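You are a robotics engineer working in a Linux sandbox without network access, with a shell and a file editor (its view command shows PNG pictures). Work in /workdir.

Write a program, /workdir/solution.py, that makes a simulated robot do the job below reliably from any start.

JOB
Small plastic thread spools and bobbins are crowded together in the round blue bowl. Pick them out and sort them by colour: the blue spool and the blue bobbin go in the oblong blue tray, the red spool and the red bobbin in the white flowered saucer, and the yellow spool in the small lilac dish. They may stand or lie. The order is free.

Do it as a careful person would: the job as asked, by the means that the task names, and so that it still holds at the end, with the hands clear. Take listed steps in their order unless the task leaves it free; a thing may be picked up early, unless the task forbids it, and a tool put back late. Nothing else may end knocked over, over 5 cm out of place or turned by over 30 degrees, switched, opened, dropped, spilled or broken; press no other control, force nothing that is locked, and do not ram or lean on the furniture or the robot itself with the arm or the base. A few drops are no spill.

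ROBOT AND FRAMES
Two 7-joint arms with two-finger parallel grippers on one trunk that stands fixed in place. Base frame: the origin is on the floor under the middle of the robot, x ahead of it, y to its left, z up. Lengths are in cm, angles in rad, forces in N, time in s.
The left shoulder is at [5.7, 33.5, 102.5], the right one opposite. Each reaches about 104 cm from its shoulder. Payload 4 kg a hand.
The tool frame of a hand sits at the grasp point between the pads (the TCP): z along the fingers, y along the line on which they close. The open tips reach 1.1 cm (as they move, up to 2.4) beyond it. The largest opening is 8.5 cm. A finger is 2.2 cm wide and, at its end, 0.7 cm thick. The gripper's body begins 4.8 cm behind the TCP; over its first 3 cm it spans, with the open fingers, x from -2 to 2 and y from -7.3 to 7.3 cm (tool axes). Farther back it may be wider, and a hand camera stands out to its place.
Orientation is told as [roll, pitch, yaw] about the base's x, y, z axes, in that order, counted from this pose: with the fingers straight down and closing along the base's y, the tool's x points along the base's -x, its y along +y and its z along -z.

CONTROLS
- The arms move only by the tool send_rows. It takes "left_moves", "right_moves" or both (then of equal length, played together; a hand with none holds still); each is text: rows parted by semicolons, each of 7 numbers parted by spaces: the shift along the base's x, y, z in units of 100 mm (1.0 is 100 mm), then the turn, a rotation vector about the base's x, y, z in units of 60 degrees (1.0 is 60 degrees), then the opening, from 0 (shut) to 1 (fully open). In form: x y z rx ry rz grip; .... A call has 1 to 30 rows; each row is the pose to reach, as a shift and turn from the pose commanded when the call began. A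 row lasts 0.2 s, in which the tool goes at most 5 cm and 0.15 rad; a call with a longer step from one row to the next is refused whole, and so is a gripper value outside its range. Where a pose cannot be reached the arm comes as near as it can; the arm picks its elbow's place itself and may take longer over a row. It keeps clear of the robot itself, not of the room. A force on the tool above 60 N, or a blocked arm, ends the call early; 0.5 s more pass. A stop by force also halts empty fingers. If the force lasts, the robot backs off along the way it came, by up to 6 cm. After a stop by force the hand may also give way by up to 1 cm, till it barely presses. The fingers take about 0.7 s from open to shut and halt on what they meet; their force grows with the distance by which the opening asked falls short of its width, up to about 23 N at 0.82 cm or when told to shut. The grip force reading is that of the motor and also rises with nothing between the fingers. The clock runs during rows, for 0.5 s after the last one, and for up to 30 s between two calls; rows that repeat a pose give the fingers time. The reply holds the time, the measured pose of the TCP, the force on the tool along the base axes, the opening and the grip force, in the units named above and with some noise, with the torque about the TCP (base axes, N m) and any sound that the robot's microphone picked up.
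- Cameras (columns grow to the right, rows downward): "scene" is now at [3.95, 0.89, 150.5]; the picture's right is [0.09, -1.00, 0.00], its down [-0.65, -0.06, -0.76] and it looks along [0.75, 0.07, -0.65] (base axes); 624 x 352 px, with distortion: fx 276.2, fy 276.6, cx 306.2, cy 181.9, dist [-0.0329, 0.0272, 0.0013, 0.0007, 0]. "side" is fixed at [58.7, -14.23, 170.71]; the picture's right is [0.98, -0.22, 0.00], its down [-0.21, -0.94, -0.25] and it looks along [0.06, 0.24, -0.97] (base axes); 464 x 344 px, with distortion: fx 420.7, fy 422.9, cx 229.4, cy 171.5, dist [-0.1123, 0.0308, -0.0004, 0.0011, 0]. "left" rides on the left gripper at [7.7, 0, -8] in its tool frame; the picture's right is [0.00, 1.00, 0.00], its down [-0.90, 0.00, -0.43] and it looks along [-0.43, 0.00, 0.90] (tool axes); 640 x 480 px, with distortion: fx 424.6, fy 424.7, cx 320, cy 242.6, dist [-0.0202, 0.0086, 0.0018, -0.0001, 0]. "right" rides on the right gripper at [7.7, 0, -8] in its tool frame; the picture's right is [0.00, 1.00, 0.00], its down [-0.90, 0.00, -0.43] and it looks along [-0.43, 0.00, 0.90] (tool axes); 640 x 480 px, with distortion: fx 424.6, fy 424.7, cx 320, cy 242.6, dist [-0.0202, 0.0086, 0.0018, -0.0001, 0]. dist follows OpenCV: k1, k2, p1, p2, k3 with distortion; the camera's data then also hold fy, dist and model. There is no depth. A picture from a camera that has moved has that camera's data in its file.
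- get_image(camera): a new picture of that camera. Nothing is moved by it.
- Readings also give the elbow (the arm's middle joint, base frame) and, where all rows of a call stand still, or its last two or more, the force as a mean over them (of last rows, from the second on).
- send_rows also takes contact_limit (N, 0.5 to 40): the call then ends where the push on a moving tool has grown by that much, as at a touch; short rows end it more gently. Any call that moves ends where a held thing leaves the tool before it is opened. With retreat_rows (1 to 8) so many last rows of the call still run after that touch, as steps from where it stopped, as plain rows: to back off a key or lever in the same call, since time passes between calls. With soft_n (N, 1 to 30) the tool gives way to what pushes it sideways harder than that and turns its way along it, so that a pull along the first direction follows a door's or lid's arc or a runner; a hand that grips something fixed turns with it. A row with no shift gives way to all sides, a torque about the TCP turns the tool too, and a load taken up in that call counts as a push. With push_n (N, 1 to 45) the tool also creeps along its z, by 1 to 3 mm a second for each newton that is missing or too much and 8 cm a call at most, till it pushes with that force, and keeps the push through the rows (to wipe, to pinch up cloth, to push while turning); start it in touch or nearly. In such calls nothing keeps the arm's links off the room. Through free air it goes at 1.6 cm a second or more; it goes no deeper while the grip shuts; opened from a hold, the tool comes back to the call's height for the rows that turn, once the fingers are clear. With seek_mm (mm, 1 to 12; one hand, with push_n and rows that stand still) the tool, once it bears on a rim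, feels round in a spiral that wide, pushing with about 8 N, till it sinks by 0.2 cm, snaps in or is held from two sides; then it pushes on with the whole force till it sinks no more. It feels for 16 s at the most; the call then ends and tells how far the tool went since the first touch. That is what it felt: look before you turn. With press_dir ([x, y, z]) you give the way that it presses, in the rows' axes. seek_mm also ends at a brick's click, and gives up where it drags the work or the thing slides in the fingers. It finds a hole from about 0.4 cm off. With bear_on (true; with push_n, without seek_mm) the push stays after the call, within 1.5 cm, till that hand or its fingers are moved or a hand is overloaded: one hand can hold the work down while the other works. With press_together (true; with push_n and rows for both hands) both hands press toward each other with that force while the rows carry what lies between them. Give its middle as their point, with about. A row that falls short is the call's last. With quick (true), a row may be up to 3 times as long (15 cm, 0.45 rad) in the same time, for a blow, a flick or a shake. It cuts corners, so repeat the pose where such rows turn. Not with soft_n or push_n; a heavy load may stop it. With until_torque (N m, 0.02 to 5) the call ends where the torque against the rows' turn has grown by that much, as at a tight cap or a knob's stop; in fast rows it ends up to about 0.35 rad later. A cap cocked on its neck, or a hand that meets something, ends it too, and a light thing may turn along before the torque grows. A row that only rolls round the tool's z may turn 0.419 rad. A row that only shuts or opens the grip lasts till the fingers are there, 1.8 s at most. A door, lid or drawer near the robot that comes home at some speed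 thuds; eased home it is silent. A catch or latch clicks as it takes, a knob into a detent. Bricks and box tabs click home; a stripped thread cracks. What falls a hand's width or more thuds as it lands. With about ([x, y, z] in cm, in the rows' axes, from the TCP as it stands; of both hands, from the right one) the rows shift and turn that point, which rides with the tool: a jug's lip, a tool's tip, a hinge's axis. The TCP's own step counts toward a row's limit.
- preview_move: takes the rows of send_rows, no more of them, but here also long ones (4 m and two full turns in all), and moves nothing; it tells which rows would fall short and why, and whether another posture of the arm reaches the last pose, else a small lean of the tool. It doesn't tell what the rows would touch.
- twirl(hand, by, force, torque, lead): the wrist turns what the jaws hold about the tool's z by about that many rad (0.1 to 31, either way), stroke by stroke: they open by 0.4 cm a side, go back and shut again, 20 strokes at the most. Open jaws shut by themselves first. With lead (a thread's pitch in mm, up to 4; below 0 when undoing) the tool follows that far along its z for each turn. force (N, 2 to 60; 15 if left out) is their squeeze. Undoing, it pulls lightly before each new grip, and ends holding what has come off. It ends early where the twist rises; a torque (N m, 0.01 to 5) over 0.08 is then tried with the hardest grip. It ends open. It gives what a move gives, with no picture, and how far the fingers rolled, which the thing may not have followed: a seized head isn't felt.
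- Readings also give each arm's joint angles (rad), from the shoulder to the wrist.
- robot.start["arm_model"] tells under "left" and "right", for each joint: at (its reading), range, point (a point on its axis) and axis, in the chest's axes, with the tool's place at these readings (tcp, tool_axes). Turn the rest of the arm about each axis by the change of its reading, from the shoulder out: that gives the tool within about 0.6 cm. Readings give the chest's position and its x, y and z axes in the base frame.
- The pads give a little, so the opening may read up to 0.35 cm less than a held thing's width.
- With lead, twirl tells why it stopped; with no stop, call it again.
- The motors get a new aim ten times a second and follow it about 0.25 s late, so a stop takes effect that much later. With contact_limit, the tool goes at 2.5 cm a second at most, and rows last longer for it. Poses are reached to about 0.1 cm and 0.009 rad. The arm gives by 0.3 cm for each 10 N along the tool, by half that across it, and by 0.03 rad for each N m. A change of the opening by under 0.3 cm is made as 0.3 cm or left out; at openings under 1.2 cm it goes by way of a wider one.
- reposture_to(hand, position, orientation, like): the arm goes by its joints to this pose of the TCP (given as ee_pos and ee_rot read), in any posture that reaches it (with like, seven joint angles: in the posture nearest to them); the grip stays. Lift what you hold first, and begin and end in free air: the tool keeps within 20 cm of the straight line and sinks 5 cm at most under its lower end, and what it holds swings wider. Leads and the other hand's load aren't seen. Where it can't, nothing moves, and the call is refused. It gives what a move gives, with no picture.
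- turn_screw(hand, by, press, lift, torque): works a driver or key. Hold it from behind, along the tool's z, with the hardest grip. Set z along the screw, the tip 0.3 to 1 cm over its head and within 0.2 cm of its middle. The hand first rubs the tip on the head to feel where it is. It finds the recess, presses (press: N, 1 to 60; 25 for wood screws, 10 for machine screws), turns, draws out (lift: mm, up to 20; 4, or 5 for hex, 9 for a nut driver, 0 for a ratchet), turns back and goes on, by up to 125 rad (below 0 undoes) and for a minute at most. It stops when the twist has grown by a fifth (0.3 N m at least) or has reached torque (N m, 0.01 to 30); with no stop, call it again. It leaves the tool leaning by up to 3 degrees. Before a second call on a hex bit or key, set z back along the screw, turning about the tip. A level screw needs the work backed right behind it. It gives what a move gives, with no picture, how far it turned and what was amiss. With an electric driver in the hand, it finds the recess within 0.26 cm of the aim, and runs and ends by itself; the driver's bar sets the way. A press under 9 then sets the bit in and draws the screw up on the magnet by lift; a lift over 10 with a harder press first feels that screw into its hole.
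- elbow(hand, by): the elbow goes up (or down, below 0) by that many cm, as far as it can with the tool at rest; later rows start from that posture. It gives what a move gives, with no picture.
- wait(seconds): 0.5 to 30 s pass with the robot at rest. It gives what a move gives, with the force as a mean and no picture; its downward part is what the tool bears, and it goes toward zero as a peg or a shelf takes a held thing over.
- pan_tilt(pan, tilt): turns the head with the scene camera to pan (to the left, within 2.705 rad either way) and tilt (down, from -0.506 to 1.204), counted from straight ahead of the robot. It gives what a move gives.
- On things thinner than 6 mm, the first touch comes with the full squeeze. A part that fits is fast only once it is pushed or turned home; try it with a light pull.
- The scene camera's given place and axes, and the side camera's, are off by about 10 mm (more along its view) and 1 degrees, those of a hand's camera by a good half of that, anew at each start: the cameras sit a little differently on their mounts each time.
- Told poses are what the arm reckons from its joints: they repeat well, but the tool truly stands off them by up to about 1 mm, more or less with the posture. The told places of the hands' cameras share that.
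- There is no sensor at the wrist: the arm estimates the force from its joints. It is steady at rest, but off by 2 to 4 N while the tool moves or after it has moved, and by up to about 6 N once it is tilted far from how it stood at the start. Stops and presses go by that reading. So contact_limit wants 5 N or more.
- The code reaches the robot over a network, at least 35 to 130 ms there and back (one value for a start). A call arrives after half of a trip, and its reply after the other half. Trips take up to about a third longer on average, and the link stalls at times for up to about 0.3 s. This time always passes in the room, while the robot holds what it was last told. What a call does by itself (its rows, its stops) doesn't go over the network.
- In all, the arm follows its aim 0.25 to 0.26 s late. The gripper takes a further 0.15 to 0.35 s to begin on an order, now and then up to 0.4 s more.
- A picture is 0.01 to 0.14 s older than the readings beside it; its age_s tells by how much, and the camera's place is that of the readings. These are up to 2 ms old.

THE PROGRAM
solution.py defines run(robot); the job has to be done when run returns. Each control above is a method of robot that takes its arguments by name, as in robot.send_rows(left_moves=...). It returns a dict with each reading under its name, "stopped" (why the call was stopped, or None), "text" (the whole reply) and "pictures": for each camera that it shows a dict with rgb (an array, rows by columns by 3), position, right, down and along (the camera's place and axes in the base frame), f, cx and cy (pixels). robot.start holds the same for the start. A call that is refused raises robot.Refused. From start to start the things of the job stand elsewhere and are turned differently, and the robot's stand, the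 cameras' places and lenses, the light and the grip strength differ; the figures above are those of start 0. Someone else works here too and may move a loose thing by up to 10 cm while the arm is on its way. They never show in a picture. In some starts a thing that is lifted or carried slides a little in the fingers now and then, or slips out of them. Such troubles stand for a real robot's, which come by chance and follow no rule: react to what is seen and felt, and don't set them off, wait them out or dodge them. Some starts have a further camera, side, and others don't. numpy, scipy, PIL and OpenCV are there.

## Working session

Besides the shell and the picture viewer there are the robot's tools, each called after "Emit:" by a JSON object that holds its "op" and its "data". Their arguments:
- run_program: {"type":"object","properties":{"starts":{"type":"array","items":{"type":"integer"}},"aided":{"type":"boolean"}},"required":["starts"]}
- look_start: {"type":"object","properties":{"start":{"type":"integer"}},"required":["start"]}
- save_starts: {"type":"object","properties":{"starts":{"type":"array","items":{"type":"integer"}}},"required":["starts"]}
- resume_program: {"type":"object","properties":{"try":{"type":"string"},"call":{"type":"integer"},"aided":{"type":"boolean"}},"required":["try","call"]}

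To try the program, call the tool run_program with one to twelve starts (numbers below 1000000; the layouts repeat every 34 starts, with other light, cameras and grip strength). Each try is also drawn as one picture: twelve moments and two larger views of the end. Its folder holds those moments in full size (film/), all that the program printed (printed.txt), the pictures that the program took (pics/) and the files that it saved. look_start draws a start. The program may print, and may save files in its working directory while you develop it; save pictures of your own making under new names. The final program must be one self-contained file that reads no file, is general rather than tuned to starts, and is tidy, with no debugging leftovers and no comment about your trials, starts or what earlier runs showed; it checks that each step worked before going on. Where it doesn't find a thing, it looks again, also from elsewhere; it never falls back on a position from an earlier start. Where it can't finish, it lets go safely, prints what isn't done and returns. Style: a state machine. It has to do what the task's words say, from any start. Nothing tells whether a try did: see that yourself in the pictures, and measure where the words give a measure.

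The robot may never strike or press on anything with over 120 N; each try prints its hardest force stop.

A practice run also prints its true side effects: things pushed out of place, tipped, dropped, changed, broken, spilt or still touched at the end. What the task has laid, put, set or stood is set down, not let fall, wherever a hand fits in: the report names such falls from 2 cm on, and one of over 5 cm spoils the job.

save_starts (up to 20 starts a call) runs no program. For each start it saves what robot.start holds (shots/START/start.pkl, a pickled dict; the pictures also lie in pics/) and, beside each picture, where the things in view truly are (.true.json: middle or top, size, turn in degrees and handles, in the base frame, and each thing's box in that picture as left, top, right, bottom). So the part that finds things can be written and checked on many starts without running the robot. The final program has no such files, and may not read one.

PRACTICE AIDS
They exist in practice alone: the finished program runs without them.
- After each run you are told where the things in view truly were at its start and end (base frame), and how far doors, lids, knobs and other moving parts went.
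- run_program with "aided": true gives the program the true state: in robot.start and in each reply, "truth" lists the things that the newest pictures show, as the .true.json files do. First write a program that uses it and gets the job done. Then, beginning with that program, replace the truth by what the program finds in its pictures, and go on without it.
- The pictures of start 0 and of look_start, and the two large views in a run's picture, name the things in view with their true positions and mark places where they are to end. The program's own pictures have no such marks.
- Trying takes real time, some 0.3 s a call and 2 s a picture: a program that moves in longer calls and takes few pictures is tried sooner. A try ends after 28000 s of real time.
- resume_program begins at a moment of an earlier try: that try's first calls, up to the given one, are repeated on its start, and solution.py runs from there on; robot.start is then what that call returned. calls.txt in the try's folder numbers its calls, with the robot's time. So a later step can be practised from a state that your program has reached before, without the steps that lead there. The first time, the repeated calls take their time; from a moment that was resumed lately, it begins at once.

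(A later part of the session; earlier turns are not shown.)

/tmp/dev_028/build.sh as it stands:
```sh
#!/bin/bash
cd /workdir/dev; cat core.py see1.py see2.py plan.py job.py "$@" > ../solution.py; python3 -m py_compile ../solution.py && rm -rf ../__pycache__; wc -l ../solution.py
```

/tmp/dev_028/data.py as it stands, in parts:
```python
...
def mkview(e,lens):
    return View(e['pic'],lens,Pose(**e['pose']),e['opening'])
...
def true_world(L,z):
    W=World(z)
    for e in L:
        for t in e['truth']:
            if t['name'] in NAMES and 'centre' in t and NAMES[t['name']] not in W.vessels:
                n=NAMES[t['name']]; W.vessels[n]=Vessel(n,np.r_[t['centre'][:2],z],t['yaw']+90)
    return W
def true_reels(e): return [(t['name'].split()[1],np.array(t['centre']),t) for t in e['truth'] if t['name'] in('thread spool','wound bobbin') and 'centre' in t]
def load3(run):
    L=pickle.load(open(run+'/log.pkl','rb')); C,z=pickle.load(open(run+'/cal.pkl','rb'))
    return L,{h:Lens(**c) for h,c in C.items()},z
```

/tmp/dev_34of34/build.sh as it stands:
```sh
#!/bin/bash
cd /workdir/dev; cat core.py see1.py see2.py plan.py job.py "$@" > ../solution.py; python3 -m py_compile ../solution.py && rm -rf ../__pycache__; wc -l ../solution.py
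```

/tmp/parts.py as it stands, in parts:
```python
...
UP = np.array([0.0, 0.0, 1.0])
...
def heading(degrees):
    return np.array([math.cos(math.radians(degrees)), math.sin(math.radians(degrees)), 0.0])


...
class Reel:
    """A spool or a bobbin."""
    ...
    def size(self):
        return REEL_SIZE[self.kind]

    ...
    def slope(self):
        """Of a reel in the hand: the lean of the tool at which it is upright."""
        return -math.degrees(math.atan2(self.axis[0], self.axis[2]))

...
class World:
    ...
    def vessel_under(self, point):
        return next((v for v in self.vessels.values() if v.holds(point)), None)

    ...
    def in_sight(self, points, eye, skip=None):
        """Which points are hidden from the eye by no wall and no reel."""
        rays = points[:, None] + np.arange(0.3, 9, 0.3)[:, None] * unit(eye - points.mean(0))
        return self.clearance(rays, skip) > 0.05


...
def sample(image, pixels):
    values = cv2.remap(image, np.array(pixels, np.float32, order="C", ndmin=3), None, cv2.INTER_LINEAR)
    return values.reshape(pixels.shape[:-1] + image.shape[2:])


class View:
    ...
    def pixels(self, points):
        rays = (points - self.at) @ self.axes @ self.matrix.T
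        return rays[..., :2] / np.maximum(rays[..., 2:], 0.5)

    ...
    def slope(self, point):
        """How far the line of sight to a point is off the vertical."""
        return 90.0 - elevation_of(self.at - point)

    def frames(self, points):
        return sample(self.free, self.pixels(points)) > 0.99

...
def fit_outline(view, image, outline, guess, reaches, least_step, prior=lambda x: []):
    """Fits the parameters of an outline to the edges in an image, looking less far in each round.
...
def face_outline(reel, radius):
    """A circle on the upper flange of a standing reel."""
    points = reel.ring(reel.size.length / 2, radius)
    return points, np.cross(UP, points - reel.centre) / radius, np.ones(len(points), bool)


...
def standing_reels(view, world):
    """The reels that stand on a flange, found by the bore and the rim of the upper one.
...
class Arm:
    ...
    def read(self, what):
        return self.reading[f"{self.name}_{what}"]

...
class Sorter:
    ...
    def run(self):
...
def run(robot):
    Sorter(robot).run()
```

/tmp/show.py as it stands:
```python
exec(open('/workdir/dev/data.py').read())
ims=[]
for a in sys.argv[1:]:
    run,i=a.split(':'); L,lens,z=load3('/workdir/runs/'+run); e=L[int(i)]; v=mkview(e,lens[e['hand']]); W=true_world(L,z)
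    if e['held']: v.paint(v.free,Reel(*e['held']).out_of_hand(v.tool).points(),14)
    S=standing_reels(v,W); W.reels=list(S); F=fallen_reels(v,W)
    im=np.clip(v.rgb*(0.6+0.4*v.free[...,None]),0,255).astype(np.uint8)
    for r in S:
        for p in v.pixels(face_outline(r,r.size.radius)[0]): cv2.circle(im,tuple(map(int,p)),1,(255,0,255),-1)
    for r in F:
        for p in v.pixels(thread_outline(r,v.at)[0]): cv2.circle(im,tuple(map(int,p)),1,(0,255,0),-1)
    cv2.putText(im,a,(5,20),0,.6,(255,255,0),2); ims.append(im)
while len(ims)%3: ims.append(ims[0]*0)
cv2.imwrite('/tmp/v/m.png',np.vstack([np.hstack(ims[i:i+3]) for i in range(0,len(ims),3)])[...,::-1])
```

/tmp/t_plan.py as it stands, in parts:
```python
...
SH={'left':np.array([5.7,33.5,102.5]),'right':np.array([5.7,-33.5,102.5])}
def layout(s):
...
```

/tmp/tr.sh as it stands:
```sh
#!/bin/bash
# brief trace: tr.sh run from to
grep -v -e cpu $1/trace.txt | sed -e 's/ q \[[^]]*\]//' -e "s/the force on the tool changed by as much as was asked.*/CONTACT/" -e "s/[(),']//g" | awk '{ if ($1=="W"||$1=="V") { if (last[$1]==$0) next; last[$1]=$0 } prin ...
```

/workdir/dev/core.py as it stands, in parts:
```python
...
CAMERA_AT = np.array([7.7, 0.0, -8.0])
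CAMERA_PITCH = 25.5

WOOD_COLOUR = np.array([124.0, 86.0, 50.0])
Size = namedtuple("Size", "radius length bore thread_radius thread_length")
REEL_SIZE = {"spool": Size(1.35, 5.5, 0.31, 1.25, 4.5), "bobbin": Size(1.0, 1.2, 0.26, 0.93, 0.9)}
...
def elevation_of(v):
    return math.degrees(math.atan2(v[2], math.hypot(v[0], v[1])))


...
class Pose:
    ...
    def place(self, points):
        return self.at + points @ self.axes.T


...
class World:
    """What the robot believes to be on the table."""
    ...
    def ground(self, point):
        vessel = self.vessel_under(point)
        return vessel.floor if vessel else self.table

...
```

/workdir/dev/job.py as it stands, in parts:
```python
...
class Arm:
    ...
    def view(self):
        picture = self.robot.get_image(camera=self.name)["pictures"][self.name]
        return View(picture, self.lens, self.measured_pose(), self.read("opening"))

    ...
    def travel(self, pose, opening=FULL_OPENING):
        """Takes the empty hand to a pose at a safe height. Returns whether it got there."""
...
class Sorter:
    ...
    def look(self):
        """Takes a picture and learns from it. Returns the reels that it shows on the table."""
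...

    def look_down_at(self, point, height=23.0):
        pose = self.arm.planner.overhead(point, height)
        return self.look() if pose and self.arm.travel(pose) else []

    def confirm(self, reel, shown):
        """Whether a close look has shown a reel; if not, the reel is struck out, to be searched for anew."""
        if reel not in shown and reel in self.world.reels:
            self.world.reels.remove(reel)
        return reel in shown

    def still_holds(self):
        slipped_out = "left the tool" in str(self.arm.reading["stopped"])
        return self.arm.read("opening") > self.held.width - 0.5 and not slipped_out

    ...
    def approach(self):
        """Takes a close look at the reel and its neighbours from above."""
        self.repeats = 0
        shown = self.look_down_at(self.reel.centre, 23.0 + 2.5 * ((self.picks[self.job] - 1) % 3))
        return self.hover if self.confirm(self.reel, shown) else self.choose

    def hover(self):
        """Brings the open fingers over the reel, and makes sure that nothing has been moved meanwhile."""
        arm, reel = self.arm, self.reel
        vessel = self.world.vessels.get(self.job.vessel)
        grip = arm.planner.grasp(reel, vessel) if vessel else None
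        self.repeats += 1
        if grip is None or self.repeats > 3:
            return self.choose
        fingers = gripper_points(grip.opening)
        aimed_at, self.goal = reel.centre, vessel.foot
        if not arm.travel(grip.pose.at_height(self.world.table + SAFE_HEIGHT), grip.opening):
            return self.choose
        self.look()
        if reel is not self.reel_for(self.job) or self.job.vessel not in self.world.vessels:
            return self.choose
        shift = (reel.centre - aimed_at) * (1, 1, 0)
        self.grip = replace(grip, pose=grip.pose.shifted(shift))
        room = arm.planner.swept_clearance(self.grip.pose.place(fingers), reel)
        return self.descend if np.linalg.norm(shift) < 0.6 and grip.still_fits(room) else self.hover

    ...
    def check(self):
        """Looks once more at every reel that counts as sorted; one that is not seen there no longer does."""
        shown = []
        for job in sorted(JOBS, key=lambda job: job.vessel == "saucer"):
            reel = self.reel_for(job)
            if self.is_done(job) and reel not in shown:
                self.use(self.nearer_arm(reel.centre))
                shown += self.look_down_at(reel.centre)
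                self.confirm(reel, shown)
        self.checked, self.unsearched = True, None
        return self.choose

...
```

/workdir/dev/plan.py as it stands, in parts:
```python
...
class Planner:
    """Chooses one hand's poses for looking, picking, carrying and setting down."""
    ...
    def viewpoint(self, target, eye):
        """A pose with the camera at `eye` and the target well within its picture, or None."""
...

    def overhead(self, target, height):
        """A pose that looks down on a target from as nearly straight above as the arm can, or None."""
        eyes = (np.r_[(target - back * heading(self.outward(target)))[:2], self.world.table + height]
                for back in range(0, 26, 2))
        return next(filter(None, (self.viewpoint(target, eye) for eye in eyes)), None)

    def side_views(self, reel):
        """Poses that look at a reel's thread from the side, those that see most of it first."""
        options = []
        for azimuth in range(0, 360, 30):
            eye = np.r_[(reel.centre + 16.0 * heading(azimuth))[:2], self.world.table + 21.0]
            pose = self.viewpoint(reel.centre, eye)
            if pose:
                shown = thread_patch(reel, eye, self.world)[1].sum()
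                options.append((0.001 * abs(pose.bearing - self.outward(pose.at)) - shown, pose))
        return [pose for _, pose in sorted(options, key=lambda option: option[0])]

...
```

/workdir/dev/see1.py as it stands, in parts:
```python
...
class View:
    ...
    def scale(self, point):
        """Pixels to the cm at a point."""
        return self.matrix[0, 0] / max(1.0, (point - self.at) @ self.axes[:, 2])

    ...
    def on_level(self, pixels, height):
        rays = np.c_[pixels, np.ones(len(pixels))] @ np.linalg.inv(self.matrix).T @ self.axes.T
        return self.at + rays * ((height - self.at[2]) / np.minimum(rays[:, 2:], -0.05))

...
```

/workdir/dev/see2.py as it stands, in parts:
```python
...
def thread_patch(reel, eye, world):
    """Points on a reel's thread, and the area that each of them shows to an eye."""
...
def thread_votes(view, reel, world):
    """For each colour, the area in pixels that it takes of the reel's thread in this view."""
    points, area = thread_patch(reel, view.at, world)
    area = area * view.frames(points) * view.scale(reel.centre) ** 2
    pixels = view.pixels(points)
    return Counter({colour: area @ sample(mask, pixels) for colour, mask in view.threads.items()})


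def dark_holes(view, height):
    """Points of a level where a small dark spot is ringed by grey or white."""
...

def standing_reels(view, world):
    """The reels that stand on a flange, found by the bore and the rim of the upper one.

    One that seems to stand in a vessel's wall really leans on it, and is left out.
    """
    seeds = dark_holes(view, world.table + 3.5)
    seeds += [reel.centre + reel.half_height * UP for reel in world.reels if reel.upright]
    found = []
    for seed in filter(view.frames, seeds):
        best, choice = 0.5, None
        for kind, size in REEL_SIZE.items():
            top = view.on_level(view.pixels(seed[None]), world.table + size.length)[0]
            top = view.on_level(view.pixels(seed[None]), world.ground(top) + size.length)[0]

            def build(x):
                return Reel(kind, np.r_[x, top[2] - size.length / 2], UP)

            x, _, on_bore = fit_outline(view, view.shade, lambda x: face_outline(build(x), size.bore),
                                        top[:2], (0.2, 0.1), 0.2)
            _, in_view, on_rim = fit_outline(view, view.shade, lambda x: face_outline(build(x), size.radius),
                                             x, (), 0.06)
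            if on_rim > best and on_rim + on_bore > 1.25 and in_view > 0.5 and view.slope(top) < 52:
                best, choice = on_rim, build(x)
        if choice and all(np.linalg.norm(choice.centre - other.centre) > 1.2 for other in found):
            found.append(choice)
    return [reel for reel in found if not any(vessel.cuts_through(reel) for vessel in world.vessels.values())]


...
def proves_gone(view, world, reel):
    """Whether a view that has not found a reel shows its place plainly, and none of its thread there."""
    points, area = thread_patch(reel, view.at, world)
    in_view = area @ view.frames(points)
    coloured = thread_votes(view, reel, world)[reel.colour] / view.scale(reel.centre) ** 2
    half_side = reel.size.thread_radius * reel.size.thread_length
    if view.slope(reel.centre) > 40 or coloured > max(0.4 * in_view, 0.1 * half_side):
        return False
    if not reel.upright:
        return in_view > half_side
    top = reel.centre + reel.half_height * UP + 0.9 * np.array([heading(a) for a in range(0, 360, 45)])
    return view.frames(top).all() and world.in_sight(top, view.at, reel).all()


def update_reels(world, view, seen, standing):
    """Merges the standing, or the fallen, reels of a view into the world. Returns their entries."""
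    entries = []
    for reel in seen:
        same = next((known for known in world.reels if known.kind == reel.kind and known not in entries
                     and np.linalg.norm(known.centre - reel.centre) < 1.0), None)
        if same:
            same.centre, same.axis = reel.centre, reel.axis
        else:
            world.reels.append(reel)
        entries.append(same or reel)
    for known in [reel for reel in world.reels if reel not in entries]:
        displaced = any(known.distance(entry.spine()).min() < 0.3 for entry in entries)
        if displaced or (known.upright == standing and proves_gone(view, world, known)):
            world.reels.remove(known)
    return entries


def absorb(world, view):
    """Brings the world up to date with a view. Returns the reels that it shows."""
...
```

```bash
cd /workdir; pkill -f t_plan; /tmp/tr.sh runs/030_start91 1 1000 260 | awk '/DROP Jobkind=bobbin/{f=1} f' | grep -v "^      V"| sed -n '1,90p' | cut -c1-220
```

```text
DROP Jobkind=bobbin colour=blue vessel=tray t=0.15
      R [74.2  17.53 78.51] b-88 l2 o3.2 c0.73
      H [-0.07 -0.    2.12] [-0.09 -0.    1.  ] {blue: 317}
recover bobbin blue tray right
    247.1 send right pos [68.95 -5.8 91.44] open 8.48 F [-0.9 -0.8 -1.7]  
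    pic 38
      W s green [87.5 9.7 77.7] | s blue [81.4 -23.2 77.9] | s red [74.2 21.3 78.3] | s yellow [87.2 -5.5 78.1] | b red [74.3 17.5 76.2] | b None [74.1 -4.1 76.0]
choose bobbin blue tray right
inspect bobbin blue tray right
    250.2 send right pos [60.39 3.96 84.84] open 8.48 F [-2.6 -3.9 -1.9]  
    pic 39
      W s green [87.5 9.7 77.7] | s blue [81.4 -23.2 77.9] | s red [74.2 21.3 78.3] | s yellow [87.2 -5.5 78.1] | b red [74.3 17.5 76.2] | b blue [74.0 -4.1 76.0]
choose bobbin blue tray right
approach bobbin blue tray right
    256.1 send right pos [70.59 -5.48 89.99] open 8.53 F [-1.0 0.8 -2.2]  
    pic 40
      W s green [87.5 9.7 77.7] | s blue [81.4 -23.2 77.9] | s red [74.2 21.3 78.3] | s yellow [87.2 -5.5 78.1] | b red [74.3 17.5 76.2] | b blue [74.1 -4.1 76.0]
hover bobbin blue tray right
    261.7 send right pos [73.91 -3.65 84.42] open 2.92 F [-1.1 -1.4 -0.1]  
    pic 41
      W s green [87.5 9.7 77.7] | s blue [81.4 -23.2 77.9] | s red [74.2 21.3 78.3] | s yellow [87.2 -5.5 78.1] | b red [74.3 17.5 76.2] | b blue [74.1 -4.0 76.0]
      G [73.98 -3.61 78.23] b80 l15 r-0 o2.9 c0.36
descend bobbin blue tray right
    265.2 send right pos [73.91 -3.61 78.21] open 2.92 F [-1.9 -0.6 -0.1]  
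grasp bobbin blue tray right
    266.8 send right pos [73.91 -3.62 78.22] open 0.0 F [-1.7 -0.8 -0.2]  
    268.6 send right pos [73.91 -3.62 78.23] open 2.88 F [-1.7 -0.9 -0.2]  
    270.4 send right pos [73.96 -3.53 84.45] open 2.88 F [-1.1 1.3 -2.0]  
choose bobbin blue tray right
approach bobbin blue tray right
    276.1 send right pos [70.7 -5.38 92.46] open 8.53 F [-1.1 1.6 -1.0]  
    pic 42
      W s green [87.5 9.7 77.7] | s blue [81.4 -23.2 77.9] | s red [74.2 21.3 78.3] | s yellow [87.2 -5.5 78.1] | b red [74.3 17.5 76.2] | b None [73.8 2.0 76.0]
choose bobbin blue tray right
inspect bobbin blue tray right
    279.7 send right pos [57.93 1.99 84.87] open 8.53 F [-0.8 -2.7 -3.1]  
    pic 43
      W s green [87.5 9.7 77.7] | s blue [81.4 -23.2 77.9] | s red [74.2 21.3 78.3] | s yellow [87.2 -5.5 78.1] | b red [74.3 17.5 76.2] | b blue [73.8 2.0 76.0]
choose bobbin blue tray right
approach bobbin blue tray right
    285.0 send right pos [70.56 0.28 87.49] open 8.53 F [-2.1 0.0 -2.1]  
    pic 44
      W s green [87.5 9.7 77.7] | s blue [81.4 -23.2 77.9] | s red [74.2 21.3 78.3] | s yellow [87.2 -5.5 78.1] | b red [74.2 17.5 76.2]
choose bobbin blue tray right
search bobbin blue tray right
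    287.0 send right pos [67.37 -1.31 94.54] open 8.53 F [-0.9 0.4 -1.0]  
    pic 45
      W s green [87.5 9.7 77.7] | s blue [81.4 -23.2 77.9] | s red [74.2 21.3 78.3] | s yellow [87.2 -5.5 78.1] | b red [74.2 17.5 76.2] | b None [73.9 2.0 76.0]
choose bobbin blue tray right
inspect bobbin blue tray right
    291.0 send right pos [57.97 2.04 84.84] open 8.53 F [-2.6 -1.8 -2.5]  
    pic 46
      W s green [87.5 9.7 77.7] | s blue [81.4 -23.2 77.9] | s red [74.2 21.3 78.3] | s yellow [87.2 -5.5 78.1] | b red [74.2 17.5 76.2] | b blue [73.8 2.0 76.0]
choose bobbin blue tray right
approach bobbin blue tray right
    296.3 send right pos [70.56 0.33 89.98] open 8.53 F [-1.9 -0.5 -0.6]  
    pic 47
      W s green [87.5 9.7 77.7] | s blue [81.4 -23.2 77.9] | s red [74.2 21.3 78.3] | s yellow [87.2 -5.5 78.1] | b red [74.2 17.5 76.2]
choose bobbin blue tray right
search bobbin blue tray right
    298.1 send right pos [67.35 -1.34 94.45] open 8.53 F [0.0 -0.4 -1.1]  
    pic 48
      W s green [87.5 9.7 77.7] | s blue [81.4 -23.2 77.9] | s red [74.2 21.3 78.3] | s yellow [87.2 -5.5 78.1] | b red [74.2 17.5 76.2] | b None [73.8 2.0 76.0]
choose bobbin blue tray right
inspect bobbin blue tray right
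    302.0 send right pos [57.99 1.97 84.91] open 8.53 F [-1.8 -2.2 -4.4]  
    pic 49
      W s green [87.5 9.7 77.7] | s blue [81.4 -23.2 77.9] | s red [74.2 21.3 78.3] | s yellow [87.2 -5.5 78.1] | b red [74.2 17.5 76.2] | b blue [73.8 2.0 76.0]
choose bobbin blue tray right
approach bobbin blue tray right
    307.3 send right pos [70.51 0.29 92.42] open 8.53 F [-2.5 -0.7 -0.1]  
    pic 50
      W s green [87.5 9.7 77.7] | s blue [81.4 -23.2 77.9] | s red [74.2 21.3 78.3] | s yellow [87.2 -5.5 78.1] | b red [74.2 17.5 76.2]
choose bobbin blue tray right
search bobbin blue tray right
    309.2 send right pos [67.36 -1.3 94.49] open 8.53 F [-2.9 0.0 -1.6]  
    pic 51
      W s green [87.5 9.7 77.7] | s blue [81.4 -23.2 77.9] | s red [74.2 21.3 78.3] | s yellow [87.2 -5.5 78.1] | b red [74.2 17.5 76.2] | b None [73.8 2.0 76.0]
choose bobbin blue tray right
inspect bobbin blue tray right
    313.1 send right pos [57.93 1.98 84.86] open 8.53 F [-2.3 -1.9 -2.7]  
    pic 52
      W s green [87.5 9.7 77.7] | s blue [81.4 -23.2 77.9] | s red [74.2 21.3 78.3] | s yellow [87.2 -5.5 78.1] | b red [74.2 17.5 76.2] | b blue [73.8 2.0 76.0]
choose bobbin blue tray right
approach bobbin blue tray right
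    318.4 send right pos [70.55 0.32 87.42] open 8.53 F [-1.2 -0.1 0.0]  
    pic 53
      W s green [87.5 9.7 77.7] | s blue [81.4 -23.2 77.9] | s red [74.2 21.3 78.3] | s yellow [87.2 -5.5 78.1] | b red [74.2 17.5 76.2]
choose bobbin blue tray right
check bobbin blue tray right
```

```bash
cd /workdir; python3 /tmp/show.py 030_start91:42 030_start91:44 030_start91:45 030_start91:47 030_start91:50 030_start91:43
```

```text
(no output)
```

View /tmp/v/m.png

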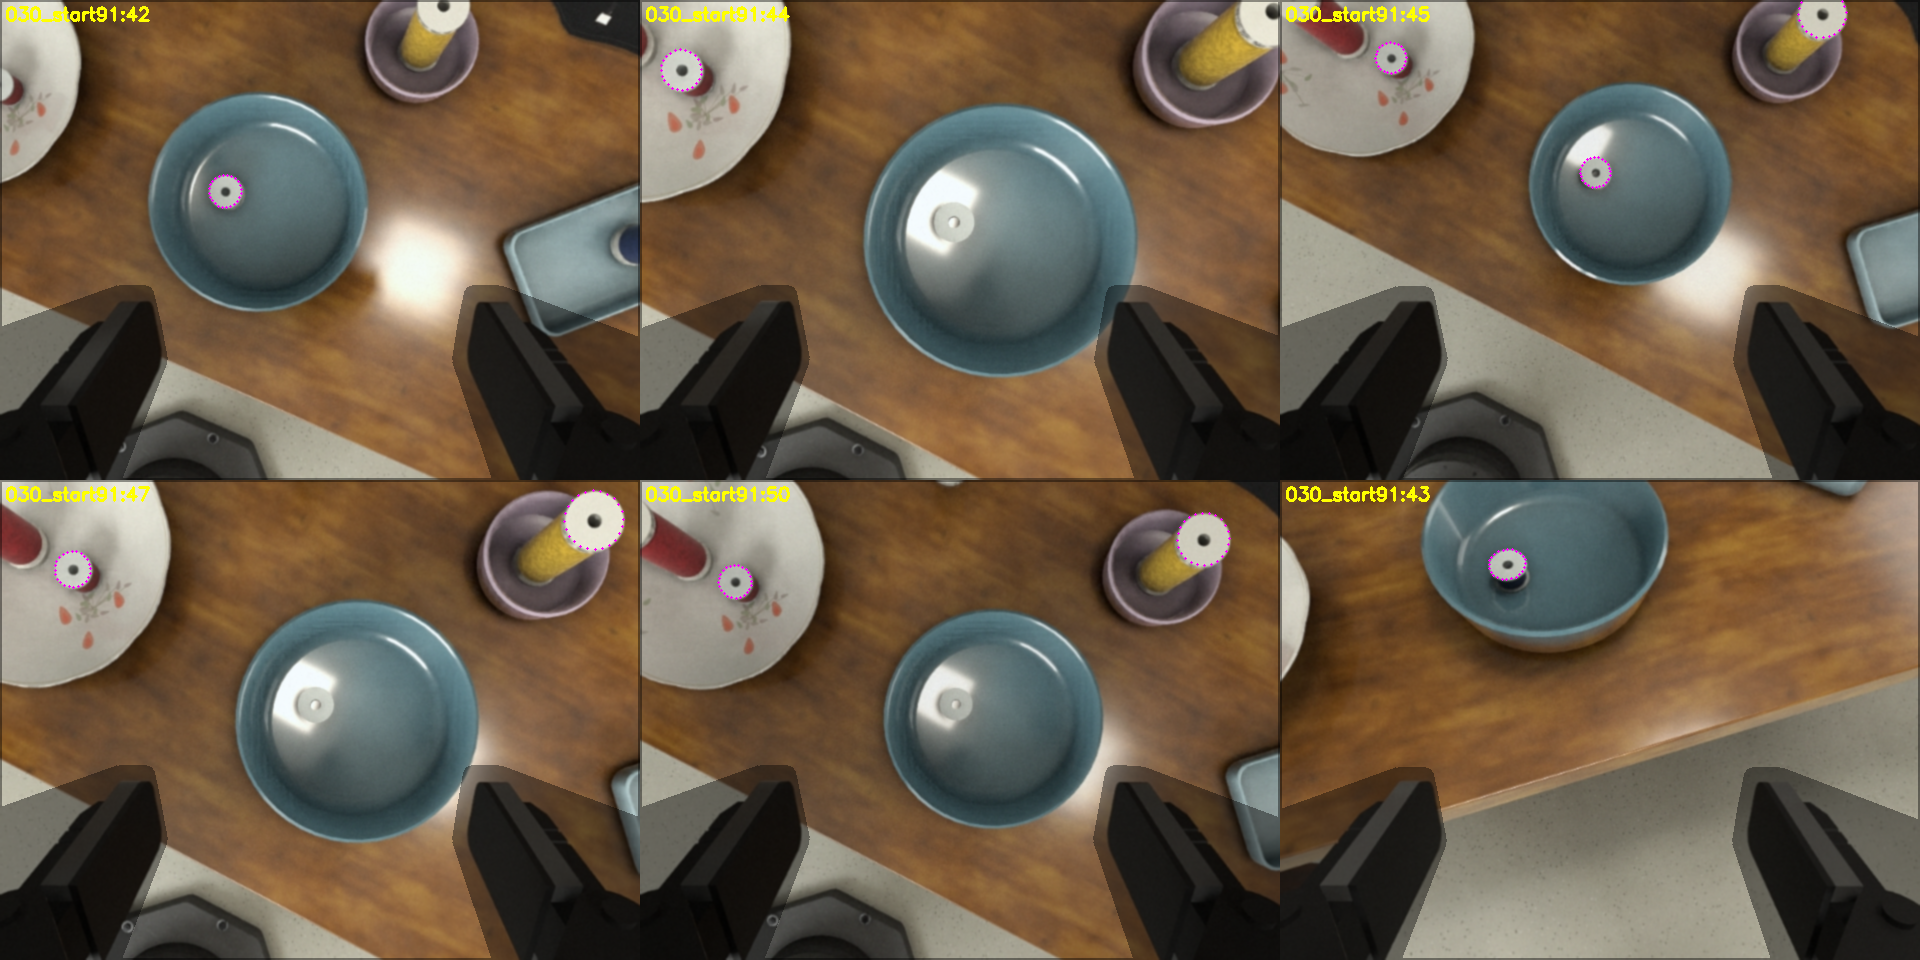

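```bash
cd /workdir; cat > /tmp/t_gone.py <<'EOF'
exec(open('/workdir/dev/data.py').read())
from multiprocessing import Pool
def one(run):
    try: L,lens,z=load3(run)
    except Exception: return []
    if not L or L[0].get('truth') is None or 'held' not in L[0]: return []
    out=[]
    for i,e in enumerate(L):
        if e['tag'] in('survey',) or e['held']: continue
        v=mkview(e,lens[e['hand']]); W=true_world([e]+L,z)
        R=[Reel(k,c,UP) for k,c,t in true_reels(e) if t['tilt']<5 or t['tilt']>175]
        W.reels=R+[Reel(k,c,heading(0)) for k,c,t in true_reels(e) if 5<=t['tilt']<=175]
        S=standing_reels(v,W)
        for r in R:
            top=r.centre+r.half_height*UP
            ring=top+.9*np.array([heading(a) for a in range(0,360,45)])
            if v.slope(r.centre)>40 or not v.frames(ring).all() or not W.in_sight(ring,v.at,r).all(): continue
            hit=any(s.kind==r.kind and np.linalg.norm(s.centre-r.centre)<1 for s in S)
            around=sample(v.raw,v.pixels(top+(r.size.radius+.3)*np.array([heading(a) for a in range(0,360,30)])))
            vu=W.vessel_under(r.centre)
            out.append((hit,run[-12:],i,e['tag'],r.kind,vu and vu.name,round(v.slope(r.centre)),int(np.sort(around.min(1))[-3]),int(np.sort(around.max(1))[-3]),v.pixels(top[None])[0].round().tolist()))
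    return out
if __name__=='__main__':
    runs=sorted(glob.glob('/workdir/runs/02[6-9]_*')+glob.glob('/workdir/runs/030_*'))
    with Pool(2) as p: R=sum(p.map(one,runs,1),[])
    pickle.dump(R,open('/tmp/gone.pkl','wb'))
    print(len(R),sum(not r[0] for r in R))
    for r in R:
        if not r[0]: print(r[1:])
    for n in ('bowl','saucer','tray','dish',None): print(n,np.percentile([r[7] for r in R if r[5]==n],[50,75,90,97]))
EOF
time timeout 570 python3 /tmp/t_gone.py | cut -c1-120 | tail -80
```

```text
2183 28
('/026_start81', 19, 'approach', 'spool', None, 36, 65, 106, [30.0, 24.0])
('/026_start84', 15, 'approach', 'bobbin', 'bowl', 9, 208, 223, [372.0, 290.0])
('/026_start84', 18, 'recover', 'bobbin', 'bowl', 9, 222, 239, [369.0, 285.0])
('/026_start84', 28, 'approach', 'bobbin', 'bowl', 15, 141, 164, [385.0, 339.0])
('/026_start84', 31, 'approach', 'bobbin', 'bowl', 17, 160, 190, [403.0, 345.0])
('/026_start84', 37, 'approach', 'bobbin', 'bowl', 17, 161, 191, [404.0, 345.0])
('/027_start80', 25, 'hover', 'spool', None, 38, 119, 125, [29.0, 37.0])
('/027_start87', 21, 'hover', 'spool', None, 35, 55, 105, [29.0, 35.0])
('/027_start93', 31, 'approach', 'spool', 'saucer', 31, 166, 169, [25.0, 310.0])
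('029_start101', 38, 'recover', 'bobbin', None, 12, 255, 255, [397.0, 281.0])
('029_start101', 46, 'check', 'spool', 'dish', 35, 68, 146, [42.0, 29.0])
('029_start136', 59, 'verify', 'bobbin', 'bowl', 11, 88, 109, [293.0, 317.0])
('029_start136', 60, 'search', 'bobbin', 'bowl', 3, 92, 118, [298.0, 244.0])
('029_start136', 61, 'search', 'bobbin', 'bowl', 9, 77, 99, [341.0, 300.0])
('029_start136', 62, 'search', 'bobbin', 'bowl', 16, 111, 135, [388.0, 129.0])
('029_start136', 63, 'search', 'bobbin', 'bowl', 26, 81, 107, [116.0, 290.0])
('029_start136', 64, 'search', 'bobbin', 'bowl', 28, 84, 115, [119.0, 111.0])
('029_start136', 66, 'search', 'bobbin', 'bowl', 35, 199, 206, [615.0, 260.0])
('029_start136', 71, 'check', 'bobbin', 'bowl', 12, 87, 107, [289.0, 322.0])
('029_start136', 80, 'search', 'bobbin', 'bowl', 32, 82, 116, [581.0, 174.0])
('029_start136', 81, 'search', 'bobbin', 'bowl', 16, 97, 118, [387.0, 130.0])
('029_start136', 82, 'search', 'bobbin', 'bowl', 9, 76, 98, [340.0, 301.0])
('029_start136', 83, 'search', 'bobbin', 'bowl', 28, 88, 119, [119.0, 110.0])
('029_start136', 84, 'search', 'bobbin', 'bowl', 26, 89, 119, [117.0, 292.0])
('/029_start84', 15, 'approach', 'bobbin', 'bowl', 9, 211, 225, [371.0, 290.0])
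('030_start144', 35, 'approach', 'spool', None, 36, 51, 92, [29.0, 34.0])
('030_start146', 28, 'recover', 'spool', None, 37, 64, 126, [33.0, 27.0])
('/030_start91', 44, 'approach', 'bobbin', 'bowl', 2, 254, 255, [311.0, 221.0])
bowl [ 63.    78.   110.4  207.22]
saucer [154.   169.   180.   191.24]
tray [129. 144. 155. 166.]
dish [ 85.    92.75 100.   108.57]
None [ 54.  72. 120. 132.]
real	0m57.064s
user	1m48.169s
sys	0m1.659s
```

```bash
cd /workdir; cat > /tmp/t_gone2.py <<'EOF'
exec(open('/workdir/dev/data.py').read())
rng=np.random.default_rng(0)
def ev(v,r):
    b=lambda x: replace(r,centre=np.r_[x,r.centre[2]])
    x,_,ob=fit_outline(v,v.shade,lambda x: face_outline(b(x),r.size.bore),r.centre[:2],(0.2,0.1),0.2)
    _,_,orim=fit_outline(v,v.shade,lambda x: face_outline(b(x),r.size.radius),x,(),0.06)
    x2,_,orim2=fit_outline(v,v.shade,lambda x: face_outline(b(x),r.size.radius),r.centre[:2],(0.25,),0.06)
    return round(ob,2),round(orim,2),round(orim2,2)
ims=[];E=[]
for run,i in [('026_start84',15),('026_start84',18),('026_start84',28),('026_start84',31),('026_start84',37),('029_start101',38),('029_start84',15),('030_start91',44),('030_start91',47),('030_start91',50),('030_start91',53),('027_start93',31)]:
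    L,lens,z=load3('/workdir/runs/'+run); e=L[i]; v=mkview(e,lens[e['hand']]); W=true_world([e]+L,z)
    R=[Reel(k,c,UP) for k,c,t in true_reels(e) if t['tilt']<5 or t['tilt']>175]; W.reels=R; S=standing_reels(v,W)
    for r in R:
        if v.slope(r.centre)<33 and v.frames(r.centre[None])[0] and not any(s.kind==r.kind and np.linalg.norm(s.centre-r.centre)<1 for s in S):
            print(run,i,r.kind,ev(v,r)); p=v.pixels((r.centre+r.half_height*UP)[None])[0].astype(int)
            ims.append(cv2.resize(np.pad(v.raw,((50,50),(50,50),(0,0)))[p[1]:p[1]+100,p[0]:p[0]+100],(300,300)))
    for n,V in W.vessels.items():
        for _ in range(25):
            c=np.r_[(V.foot+heading(rng.uniform(0,360))*rng.uniform(0,3.5 if n!='dish' else 1))[:2],V.floor+.6]
            if v.slope(c)<40 and v.frames(c[None])[0] and all(np.linalg.norm((c-t[1])[:2])>3.5 for t in true_reels(e)): E.append(ev(v,Reel('bobbin',c,UP)))
E=np.array(E); print(len(E)); print(np.percentile(E,[50,90,97,100],axis=0))
while len(ims)%6: ims.append(ims[0]*0)
cv2.imwrite('/tmp/v/m.png',np.vstack([np.hstack(ims[i:i+6]) for i in range(0,len(ims),6)])[...,::-1])
EOF
python3 /tmp/t_gone2.py
```

```text
026_start84 15 bobbin (np.float64(0.42), np.float64(0.75), np.float64(0.79))
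026_start84 18 bobbin (np.float64(0.0), np.float64(0.38), np.float64(0.29))
026_start84 18 bobbin (np.float64(0.62), np.float64(0.62), np.float64(0.62))
026_start84 28 bobbin (np.float64(0.58), np.float64(0.54), np.float64(0.46))
026_start84 31 bobbin (np.float64(0.67), np.float64(0.33), np.float64(0.33))
026_start84 37 bobbin (np.float64(0.62), np.float64(0.42), np.float64(0.42))
029_start101 38 spool (np.float64(0.0), np.float64(0.0), np.float64(0.0))Traceback (most recent call last):
  File "/tmp/t_gone2.py", line 16, in <module>
    ims.append(cv2.resize(np.pad(v.raw,((50,50),(50,50),(0,0)))[p[1]:p[1]+100,p[0]:p[0]+100],(300,300)))
               ~~~~~~~~~~^^^^^^^^^^^^^^^^^^^^^^^^^^^^^^^^^^^^^^^^^^^^^^^^^^^^^^^^^^^^^^^^^^^^^^^^^^^^^^
cv2.error: OpenCV(4.12.0) /io/opencv/modules/imgproc/src/resize.cpp:4208: error: (-215:Assertion failed) !ssize.empty() in function 'resize'
```

View /tmp/v/m.png

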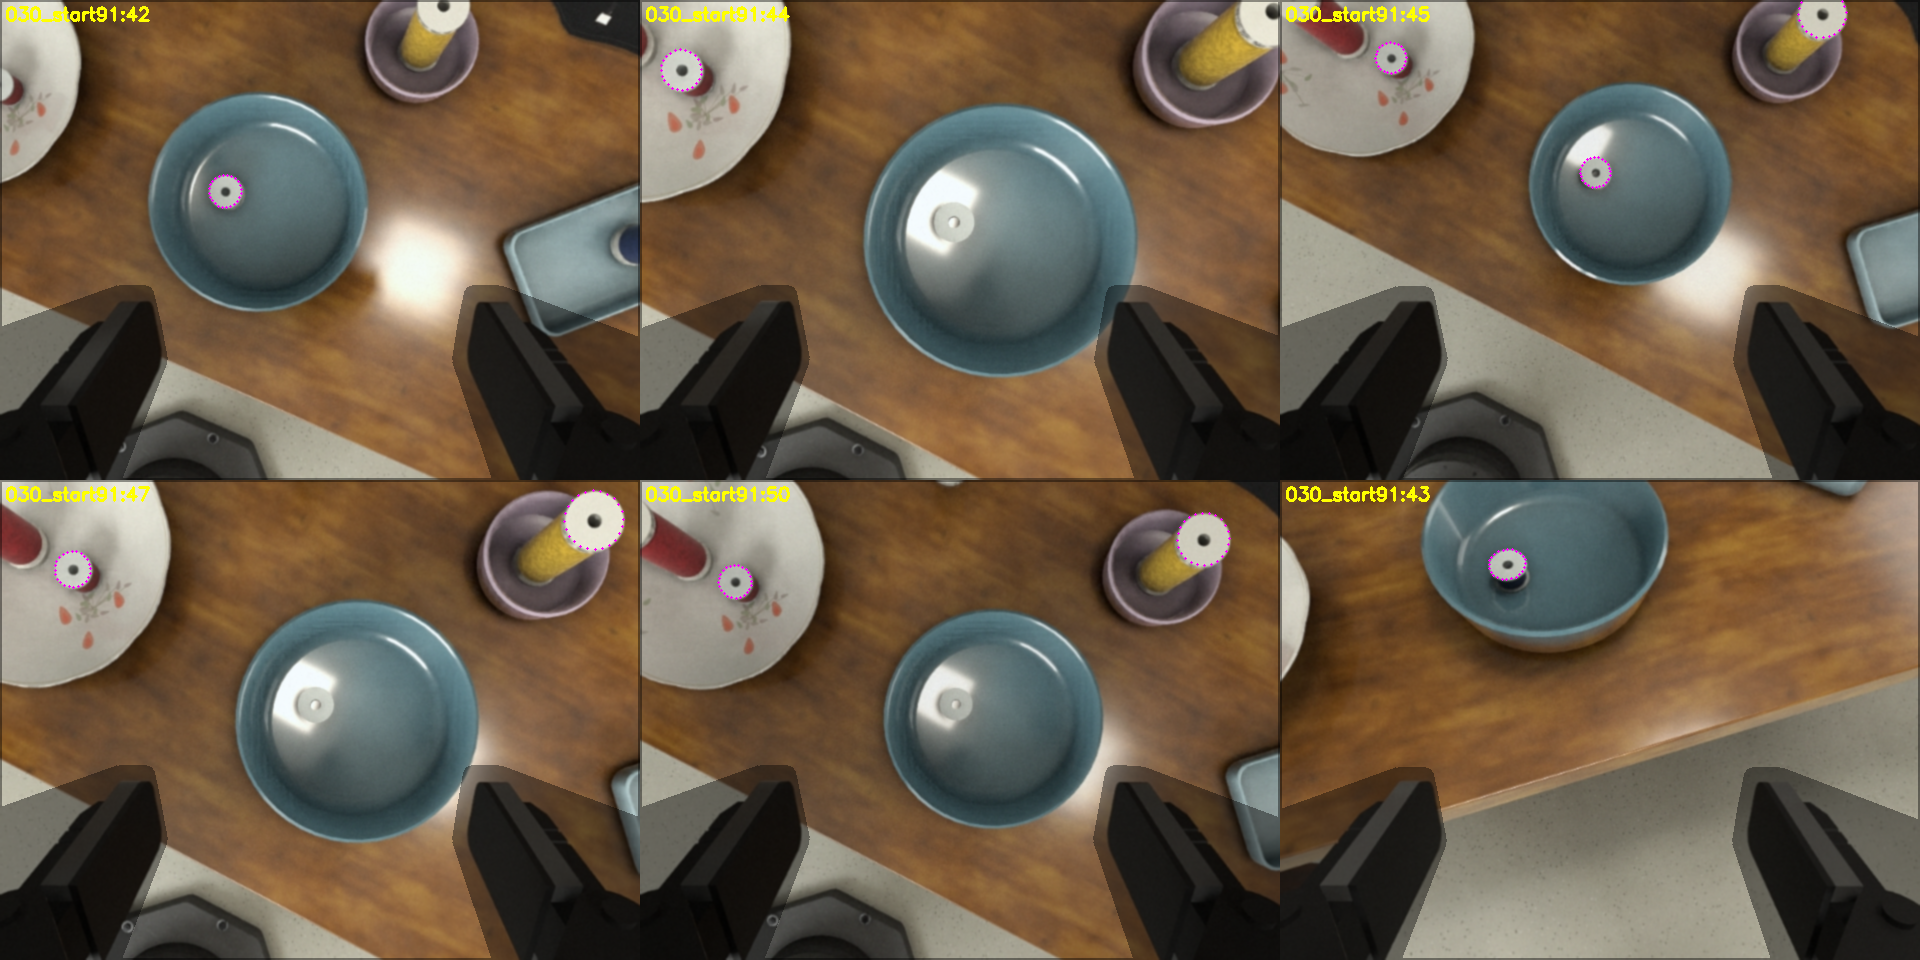

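```bash
cd /workdir; sed -i 's/v.slope(r.centre)<33 and v.frames(r.centre\[None\])\[0\]/v.slope(r.centre)<33 and v.frames((r.centre+r.half_height*UP)[None])[0]/; s/return round(ob,2),round(orim,2),round(orim2,2)/return float(round(ob,2)),float(round(orim,2)),float(round(orim2,2))/' /tmp/t_gone2.py; python3 /tmp/t_gone2.py
```

```text
026_start84 15 bobbin (0.42, 0.75, 0.79)
026_start84 18 bobbin (0.0, 0.38, 0.29)
026_start84 18 bobbin (0.62, 0.62, 0.62)
026_start84 28 bobbin (0.58, 0.54, 0.46)
026_start84 31 bobbin (0.67, 0.33, 0.33)
026_start84 37 bobbin (0.62, 0.42, 0.42)
029_start101 38 bobbin (0.71, 0.46, 0.46)
029_start84 15 bobbin (0.42, 0.92, 0.75)
030_start91 44 bobbin (0.46, 0.75, 0.88)
027_start93 31 spool (1.0, 0.56, 1.0)
279
[[0.   0.04 0.04]
 [0.   0.17 0.22]
 [0.14 0.25 0.29]
 [0.71 0.42 0.42]]
```

View /tmp/v/m.png

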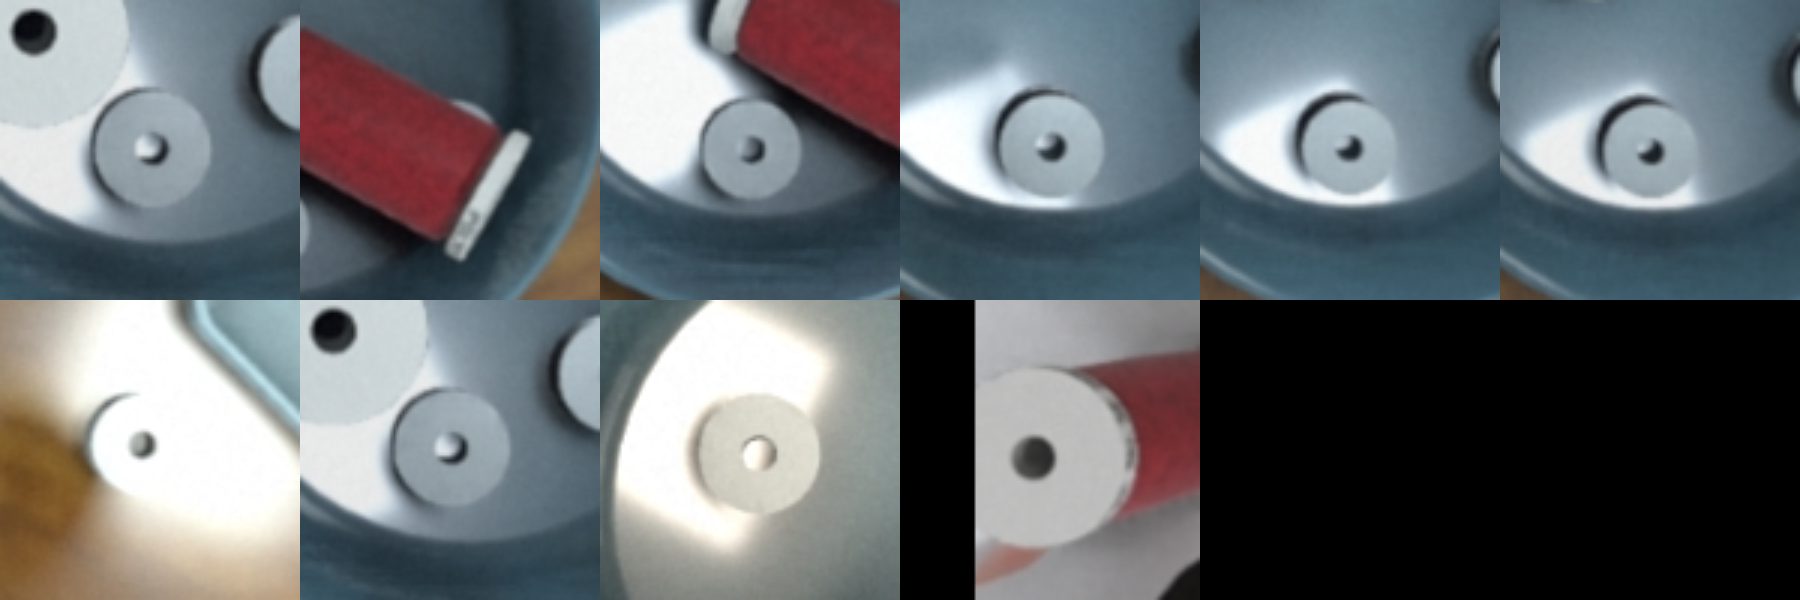

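```bash
cd /workdir; python3 - <<'EOF'
p='dev/see2.py'; s=open(p).read()
old=s[s.index("def standing_reels(view, world):"):s.index("        if choice and all(")]
new='''def fit_face(view, rough):
    """A standing reel fitted to the bore that shows near a rough place.

    Returns the reel, the share of its rim in view, and the shares of its rim and its bore on an edge.
    """
    def build(x):
        return Reel(rough.kind, np.r_[x, rough.centre[2]], UP)

    x, _, on_bore = fit_outline(view, view.shade, lambda x: face_outline(build(x), rough.size.bore),
                                rough.centre[:2], (0.2, 0.1), 0.2)
    _, in_view, on_rim = fit_outline(view, view.shade, lambda x: face_outline(build(x), rough.size.radius),
                                     x, (), 0.06)
    return build(x), in_view, on_rim, on_bore


def standing_reels(view, world):
    """The reels that stand on a flange, found by the bore and the rim of the upper one.

    One that seems to stand in a vessel's wall really leans on it, and is left out.
    """
    seeds = dark_holes(view, world.table + 3.5)
    seeds += [reel.centre + reel.half_height * UP for reel in world.reels if reel.upright]
    found = []
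    for seed in filter(view.frames, seeds):
        best, choice = 0.5, None
        for kind, size in REEL_SIZE.items():
            top = view.on_level(view.pixels(seed[None]), world.table + size.length)[0]
            top = view.on_level(view.pixels(seed[None]), world.ground(top) + size.length)[0]
            reel, in_view, on_rim, on_bore = fit_face(view, Reel(kind, top - size.length / 2 * UP, UP))
            if on_rim > best and on_rim + on_bore > 1.25 and in_view > 0.5 and view.slope(top) < 52:
                best, choice = on_rim, reel
'''
s=s.replace(old,new)
old=s[s.index('    """Whether a view that has not found a reel shows'):s.index("def update_reels(")]
new='''    """Whether a view that has not found a reel shows its place plainly, and no trace of it there."""
    points, area = thread_patch(reel, view.at, world)
    in_view = area @ view.frames(points)
    coloured = thread_votes(view, reel, world)[reel.colour] / view.scale(reel.centre) ** 2
    half_side = reel.size.thread_radius * reel.size.thread_length
    if view.slope(reel.centre) > 40 or coloured > max(0.4 * in_view, 0.1 * half_side):
        return False
    if not reel.upright:
        return in_view > half_side
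    top = reel.centre + reel.half_height * UP + 0.9 * np.array([heading(a) for a in range(0, 360, 45)])
    *_, on_rim, on_bore = fit_face(view, reel)
    return view.frames(top).all() and world.in_sight(top, view.at, reel).all() and on_rim + on_bore < 0.8


'''
s=s.replace(old,new)
open(p,'w').write(s)

p='dev/plan.py'; s=open(p).read()
old=s[s.index("    def overhead(self, target, height):"):s.index("    def side_views(")]
new='''    def overhead(self, target, height, aside=0.0):
        """A pose that looks down on a target from above, or a little aside, as nearly as the arm can."""
        outward = self.outward(target)
        wanted = np.r_[target[:2], self.world.table + height] + aside * heading(outward + 90)
        eyes = (wanted - back * heading(outward) for back in range(0, 26, 2))
        return next(filter(None, (self.viewpoint(target, eye) for eye in eyes)), None)

'''
s=s.replace(old,new)
open(p,'w').write(s)

p='dev/job.py'; s=open(p).read()
old=s[s.index("    def look_down_at(self"):s.index("    def still_holds(self):")]
new='''    def look_down_at(self, point, height=23.0, aside=0.0):
        pose = self.arm.planner.overhead(point, height, aside)
        return self.look() if pose and self.arm.travel(pose) else []

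    def look_closely(self, reel, first=0):
        """Looks down on a reel from one viewpoint after another, as glare may hide it from any one.

        Returns the reels shown with it. If it does not show, it is struck out, to be searched for anew.
        """
        for height, aside in np.roll(CLOSE_VIEWPOINTS, -first, axis=0):
            shown = self.look_down_at(reel.centre, height, aside)
            if reel in shown or reel not in self.world.reels:
                return shown
        self.world.reels.remove(reel)
        return []

'''
s=s.replace(old,new)
old=s[s.index("        shown = self.look_down_at(self.reel.centre, 23.0 + 2.5"):s.index("    def hover(self):")]
new='''        shown = self.look_closely(self.reel, self.picks[self.job] - 1)
        return self.hover if self.reel in shown else self.choose

'''
s=s.replace(old,new)
s=s.replace('''                shown += self.look_down_at(reel.centre)
                self.confirm(reel, shown)
''','''                shown += self.look_closely(reel)
''')
open(p,'w').write(s)
p='dev/core.py'; s=open(p).read()
s=s.replace('''CAMERA_PITCH = 25.5
''','''CAMERA_PITCH = 25.5
CLOSE_VIEWPOINTS = [(23.0, 0.0), (24.0, 6.0), (26.0, -6.0)]  # the camera's height over a reel, and way aside
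''').replace("# the camera's height over a reel, and way aside","# the camera's height and its shift to the left")
open(p,'w').write(s)
EOF
grep -n "confirm" dev/job.py; awk 'length>110' dev/core.py dev/see1.py dev/see2.py dev/plan.py dev/job.py
cat > /tmp/t_aside.py <<'EOF'
exec(open('/tmp/t_plan.py').read().split("def one(a)")[0])
bad=0;S=[]
for s in range(34):
    W,R=layout(s)
    for V in W.vessels.values():
        h=min(SH,key=lambda h:np.linalg.norm(SH[h]-V.foot)); P=Planner(W,SH[h])
        row=[]
        for ht,a in CLOSE_VIEWPOINTS:
            p=P.overhead(V.foot+UP,ht,a)
            row.append(90-elevation_of(p.place(CAMERA_AT)-V.foot-UP) if p else 99)
        S.append(row)
print(np.percentile(S,[0,50,90,100],axis=0))
EOF
python3 /tmp/t_aside.py; python3 /tmp/replay.py 030_start91 43 47 blue | head; cat > /tmp/rp.py <<'EOF'
exec(open('/workdir/dev/data.py').read())
L,lens,z=load3('/workdir/runs/030_start91'); W=World(z)
for i,e in enumerate(L[:48]):
    if 12<i<38: continue
    v=mkview(e,lens[e['hand']]); sh=absorb(W,v)
    if i>=38: print(i,e['tag'],[(r in sh,r.colour,r.centre.round(1).tolist()) for r in W.reels if r.kind=='bobbin'])
EOF
python3 /tmp/rp.py
```

```text
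[[ 0.   14.62 13.5 ]
 [ 0.   14.62 13.5 ]
 [ 0.   14.62 13.5 ]
 [ 0.   14.62 13.5 ]]
43 inspect []
44 approach []
45 search []
46 inspect []
38 recover [(True, None, [74.1, -4.1, 76.0])]
39 inspect [(True, 'blue', [74.0, -4.1, 76.0])]
40 approach [(True, 'blue', [74.1, -4.1, 76.0])]
41 hover [(True, 'blue', [74.1, -4.0, 76.0])]
42 approach [(True, None, [73.8, 2.0, 76.0])]
43 inspect [(True, 'blue', [73.8, 2.0, 76.0])]
44 approach [(False, 'blue', [73.8, 2.0, 76.0]), (True, 'red', [74.2, 17.5, 76.2])]
45 search [(True, 'blue', [73.9, 2.0, 76.0]), (True, 'red', [74.2, 17.5, 76.2])]
46 inspect [(True, 'blue', [73.8, 2.0, 76.0]), (False, 'red', [74.2, 17.5, 76.2])]
47 approach [(False, 'blue', [73.8, 2.0, 76.0]), (True, 'red', [74.2, 17.5, 76.2])]
```

```bash
cd /workdir; (python3 /tmp/t_plan.py 2 /tmp/plan_new.npy > /tmp/plan_new.txt 2>&1 &); cat dev/shift.py; dev/build.sh devlog.py drop.py
```

```text
RNG = []
def HOOK(S, name):
    if not RNG:
        RNG.append(np.random.default_rng(int(abs(S.robot.start['left_ee_pos'][0] * 1e4 + S.robot.start['right_ee_pos'][1] * 100)) + SALT))
        RNG.append([(JOBS[i], RNG[0].choice(['carry', 'carry', 'carry', 'approach', 'hover', 'verify'])) for i in RNG[0].choice(5, 3, replace=False)] + [(None, 'check')])
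    for job, st in RNG[1]:
        if st == name and (job is None or job == S.job):
            rng = RNG[0]; RNG[1].remove((job, st))
            vn = 'bowl' if st in ('approach', 'hover') else rng.choice(['tray', 'saucer', 'dish']) if job is None else job[2]
            v = S.world.vessels.get(vn)
            if v is None: return
            for _ in range(100):
                d = rng.uniform(3, 10) * heading(rng.uniform(0, 360))
                w = Vessel(vn, v.foot + d, v.yaw + rng.uniform(-20, 20) * (vn == 'tray'))
                rim = w.foot + np.array([heading(a) * r for a in range(0, 360, 20) for r in np.arange(0, 9, .5)])
                rim = rim[w.from_core(rim) < w.wall[-1][0]]
                if all(o is v or o.from_core(rim).min() > o.wall[-1][0] for o in S.world.vessels.values()) and 58 < w.foot[0] < 88: break
            else: return
            for r in S.world.reels:
                if v.holds(r.centre): r.centre = r.centre + d
            S.world.vessels[vn] = w
            TRACE.append(f'SHIFT {vn} {d.round(1)}'); print('shift', st, job and job[:2], vn, d[:2].round(1))
            return
SALT = 0
1593 ../solution.py
```

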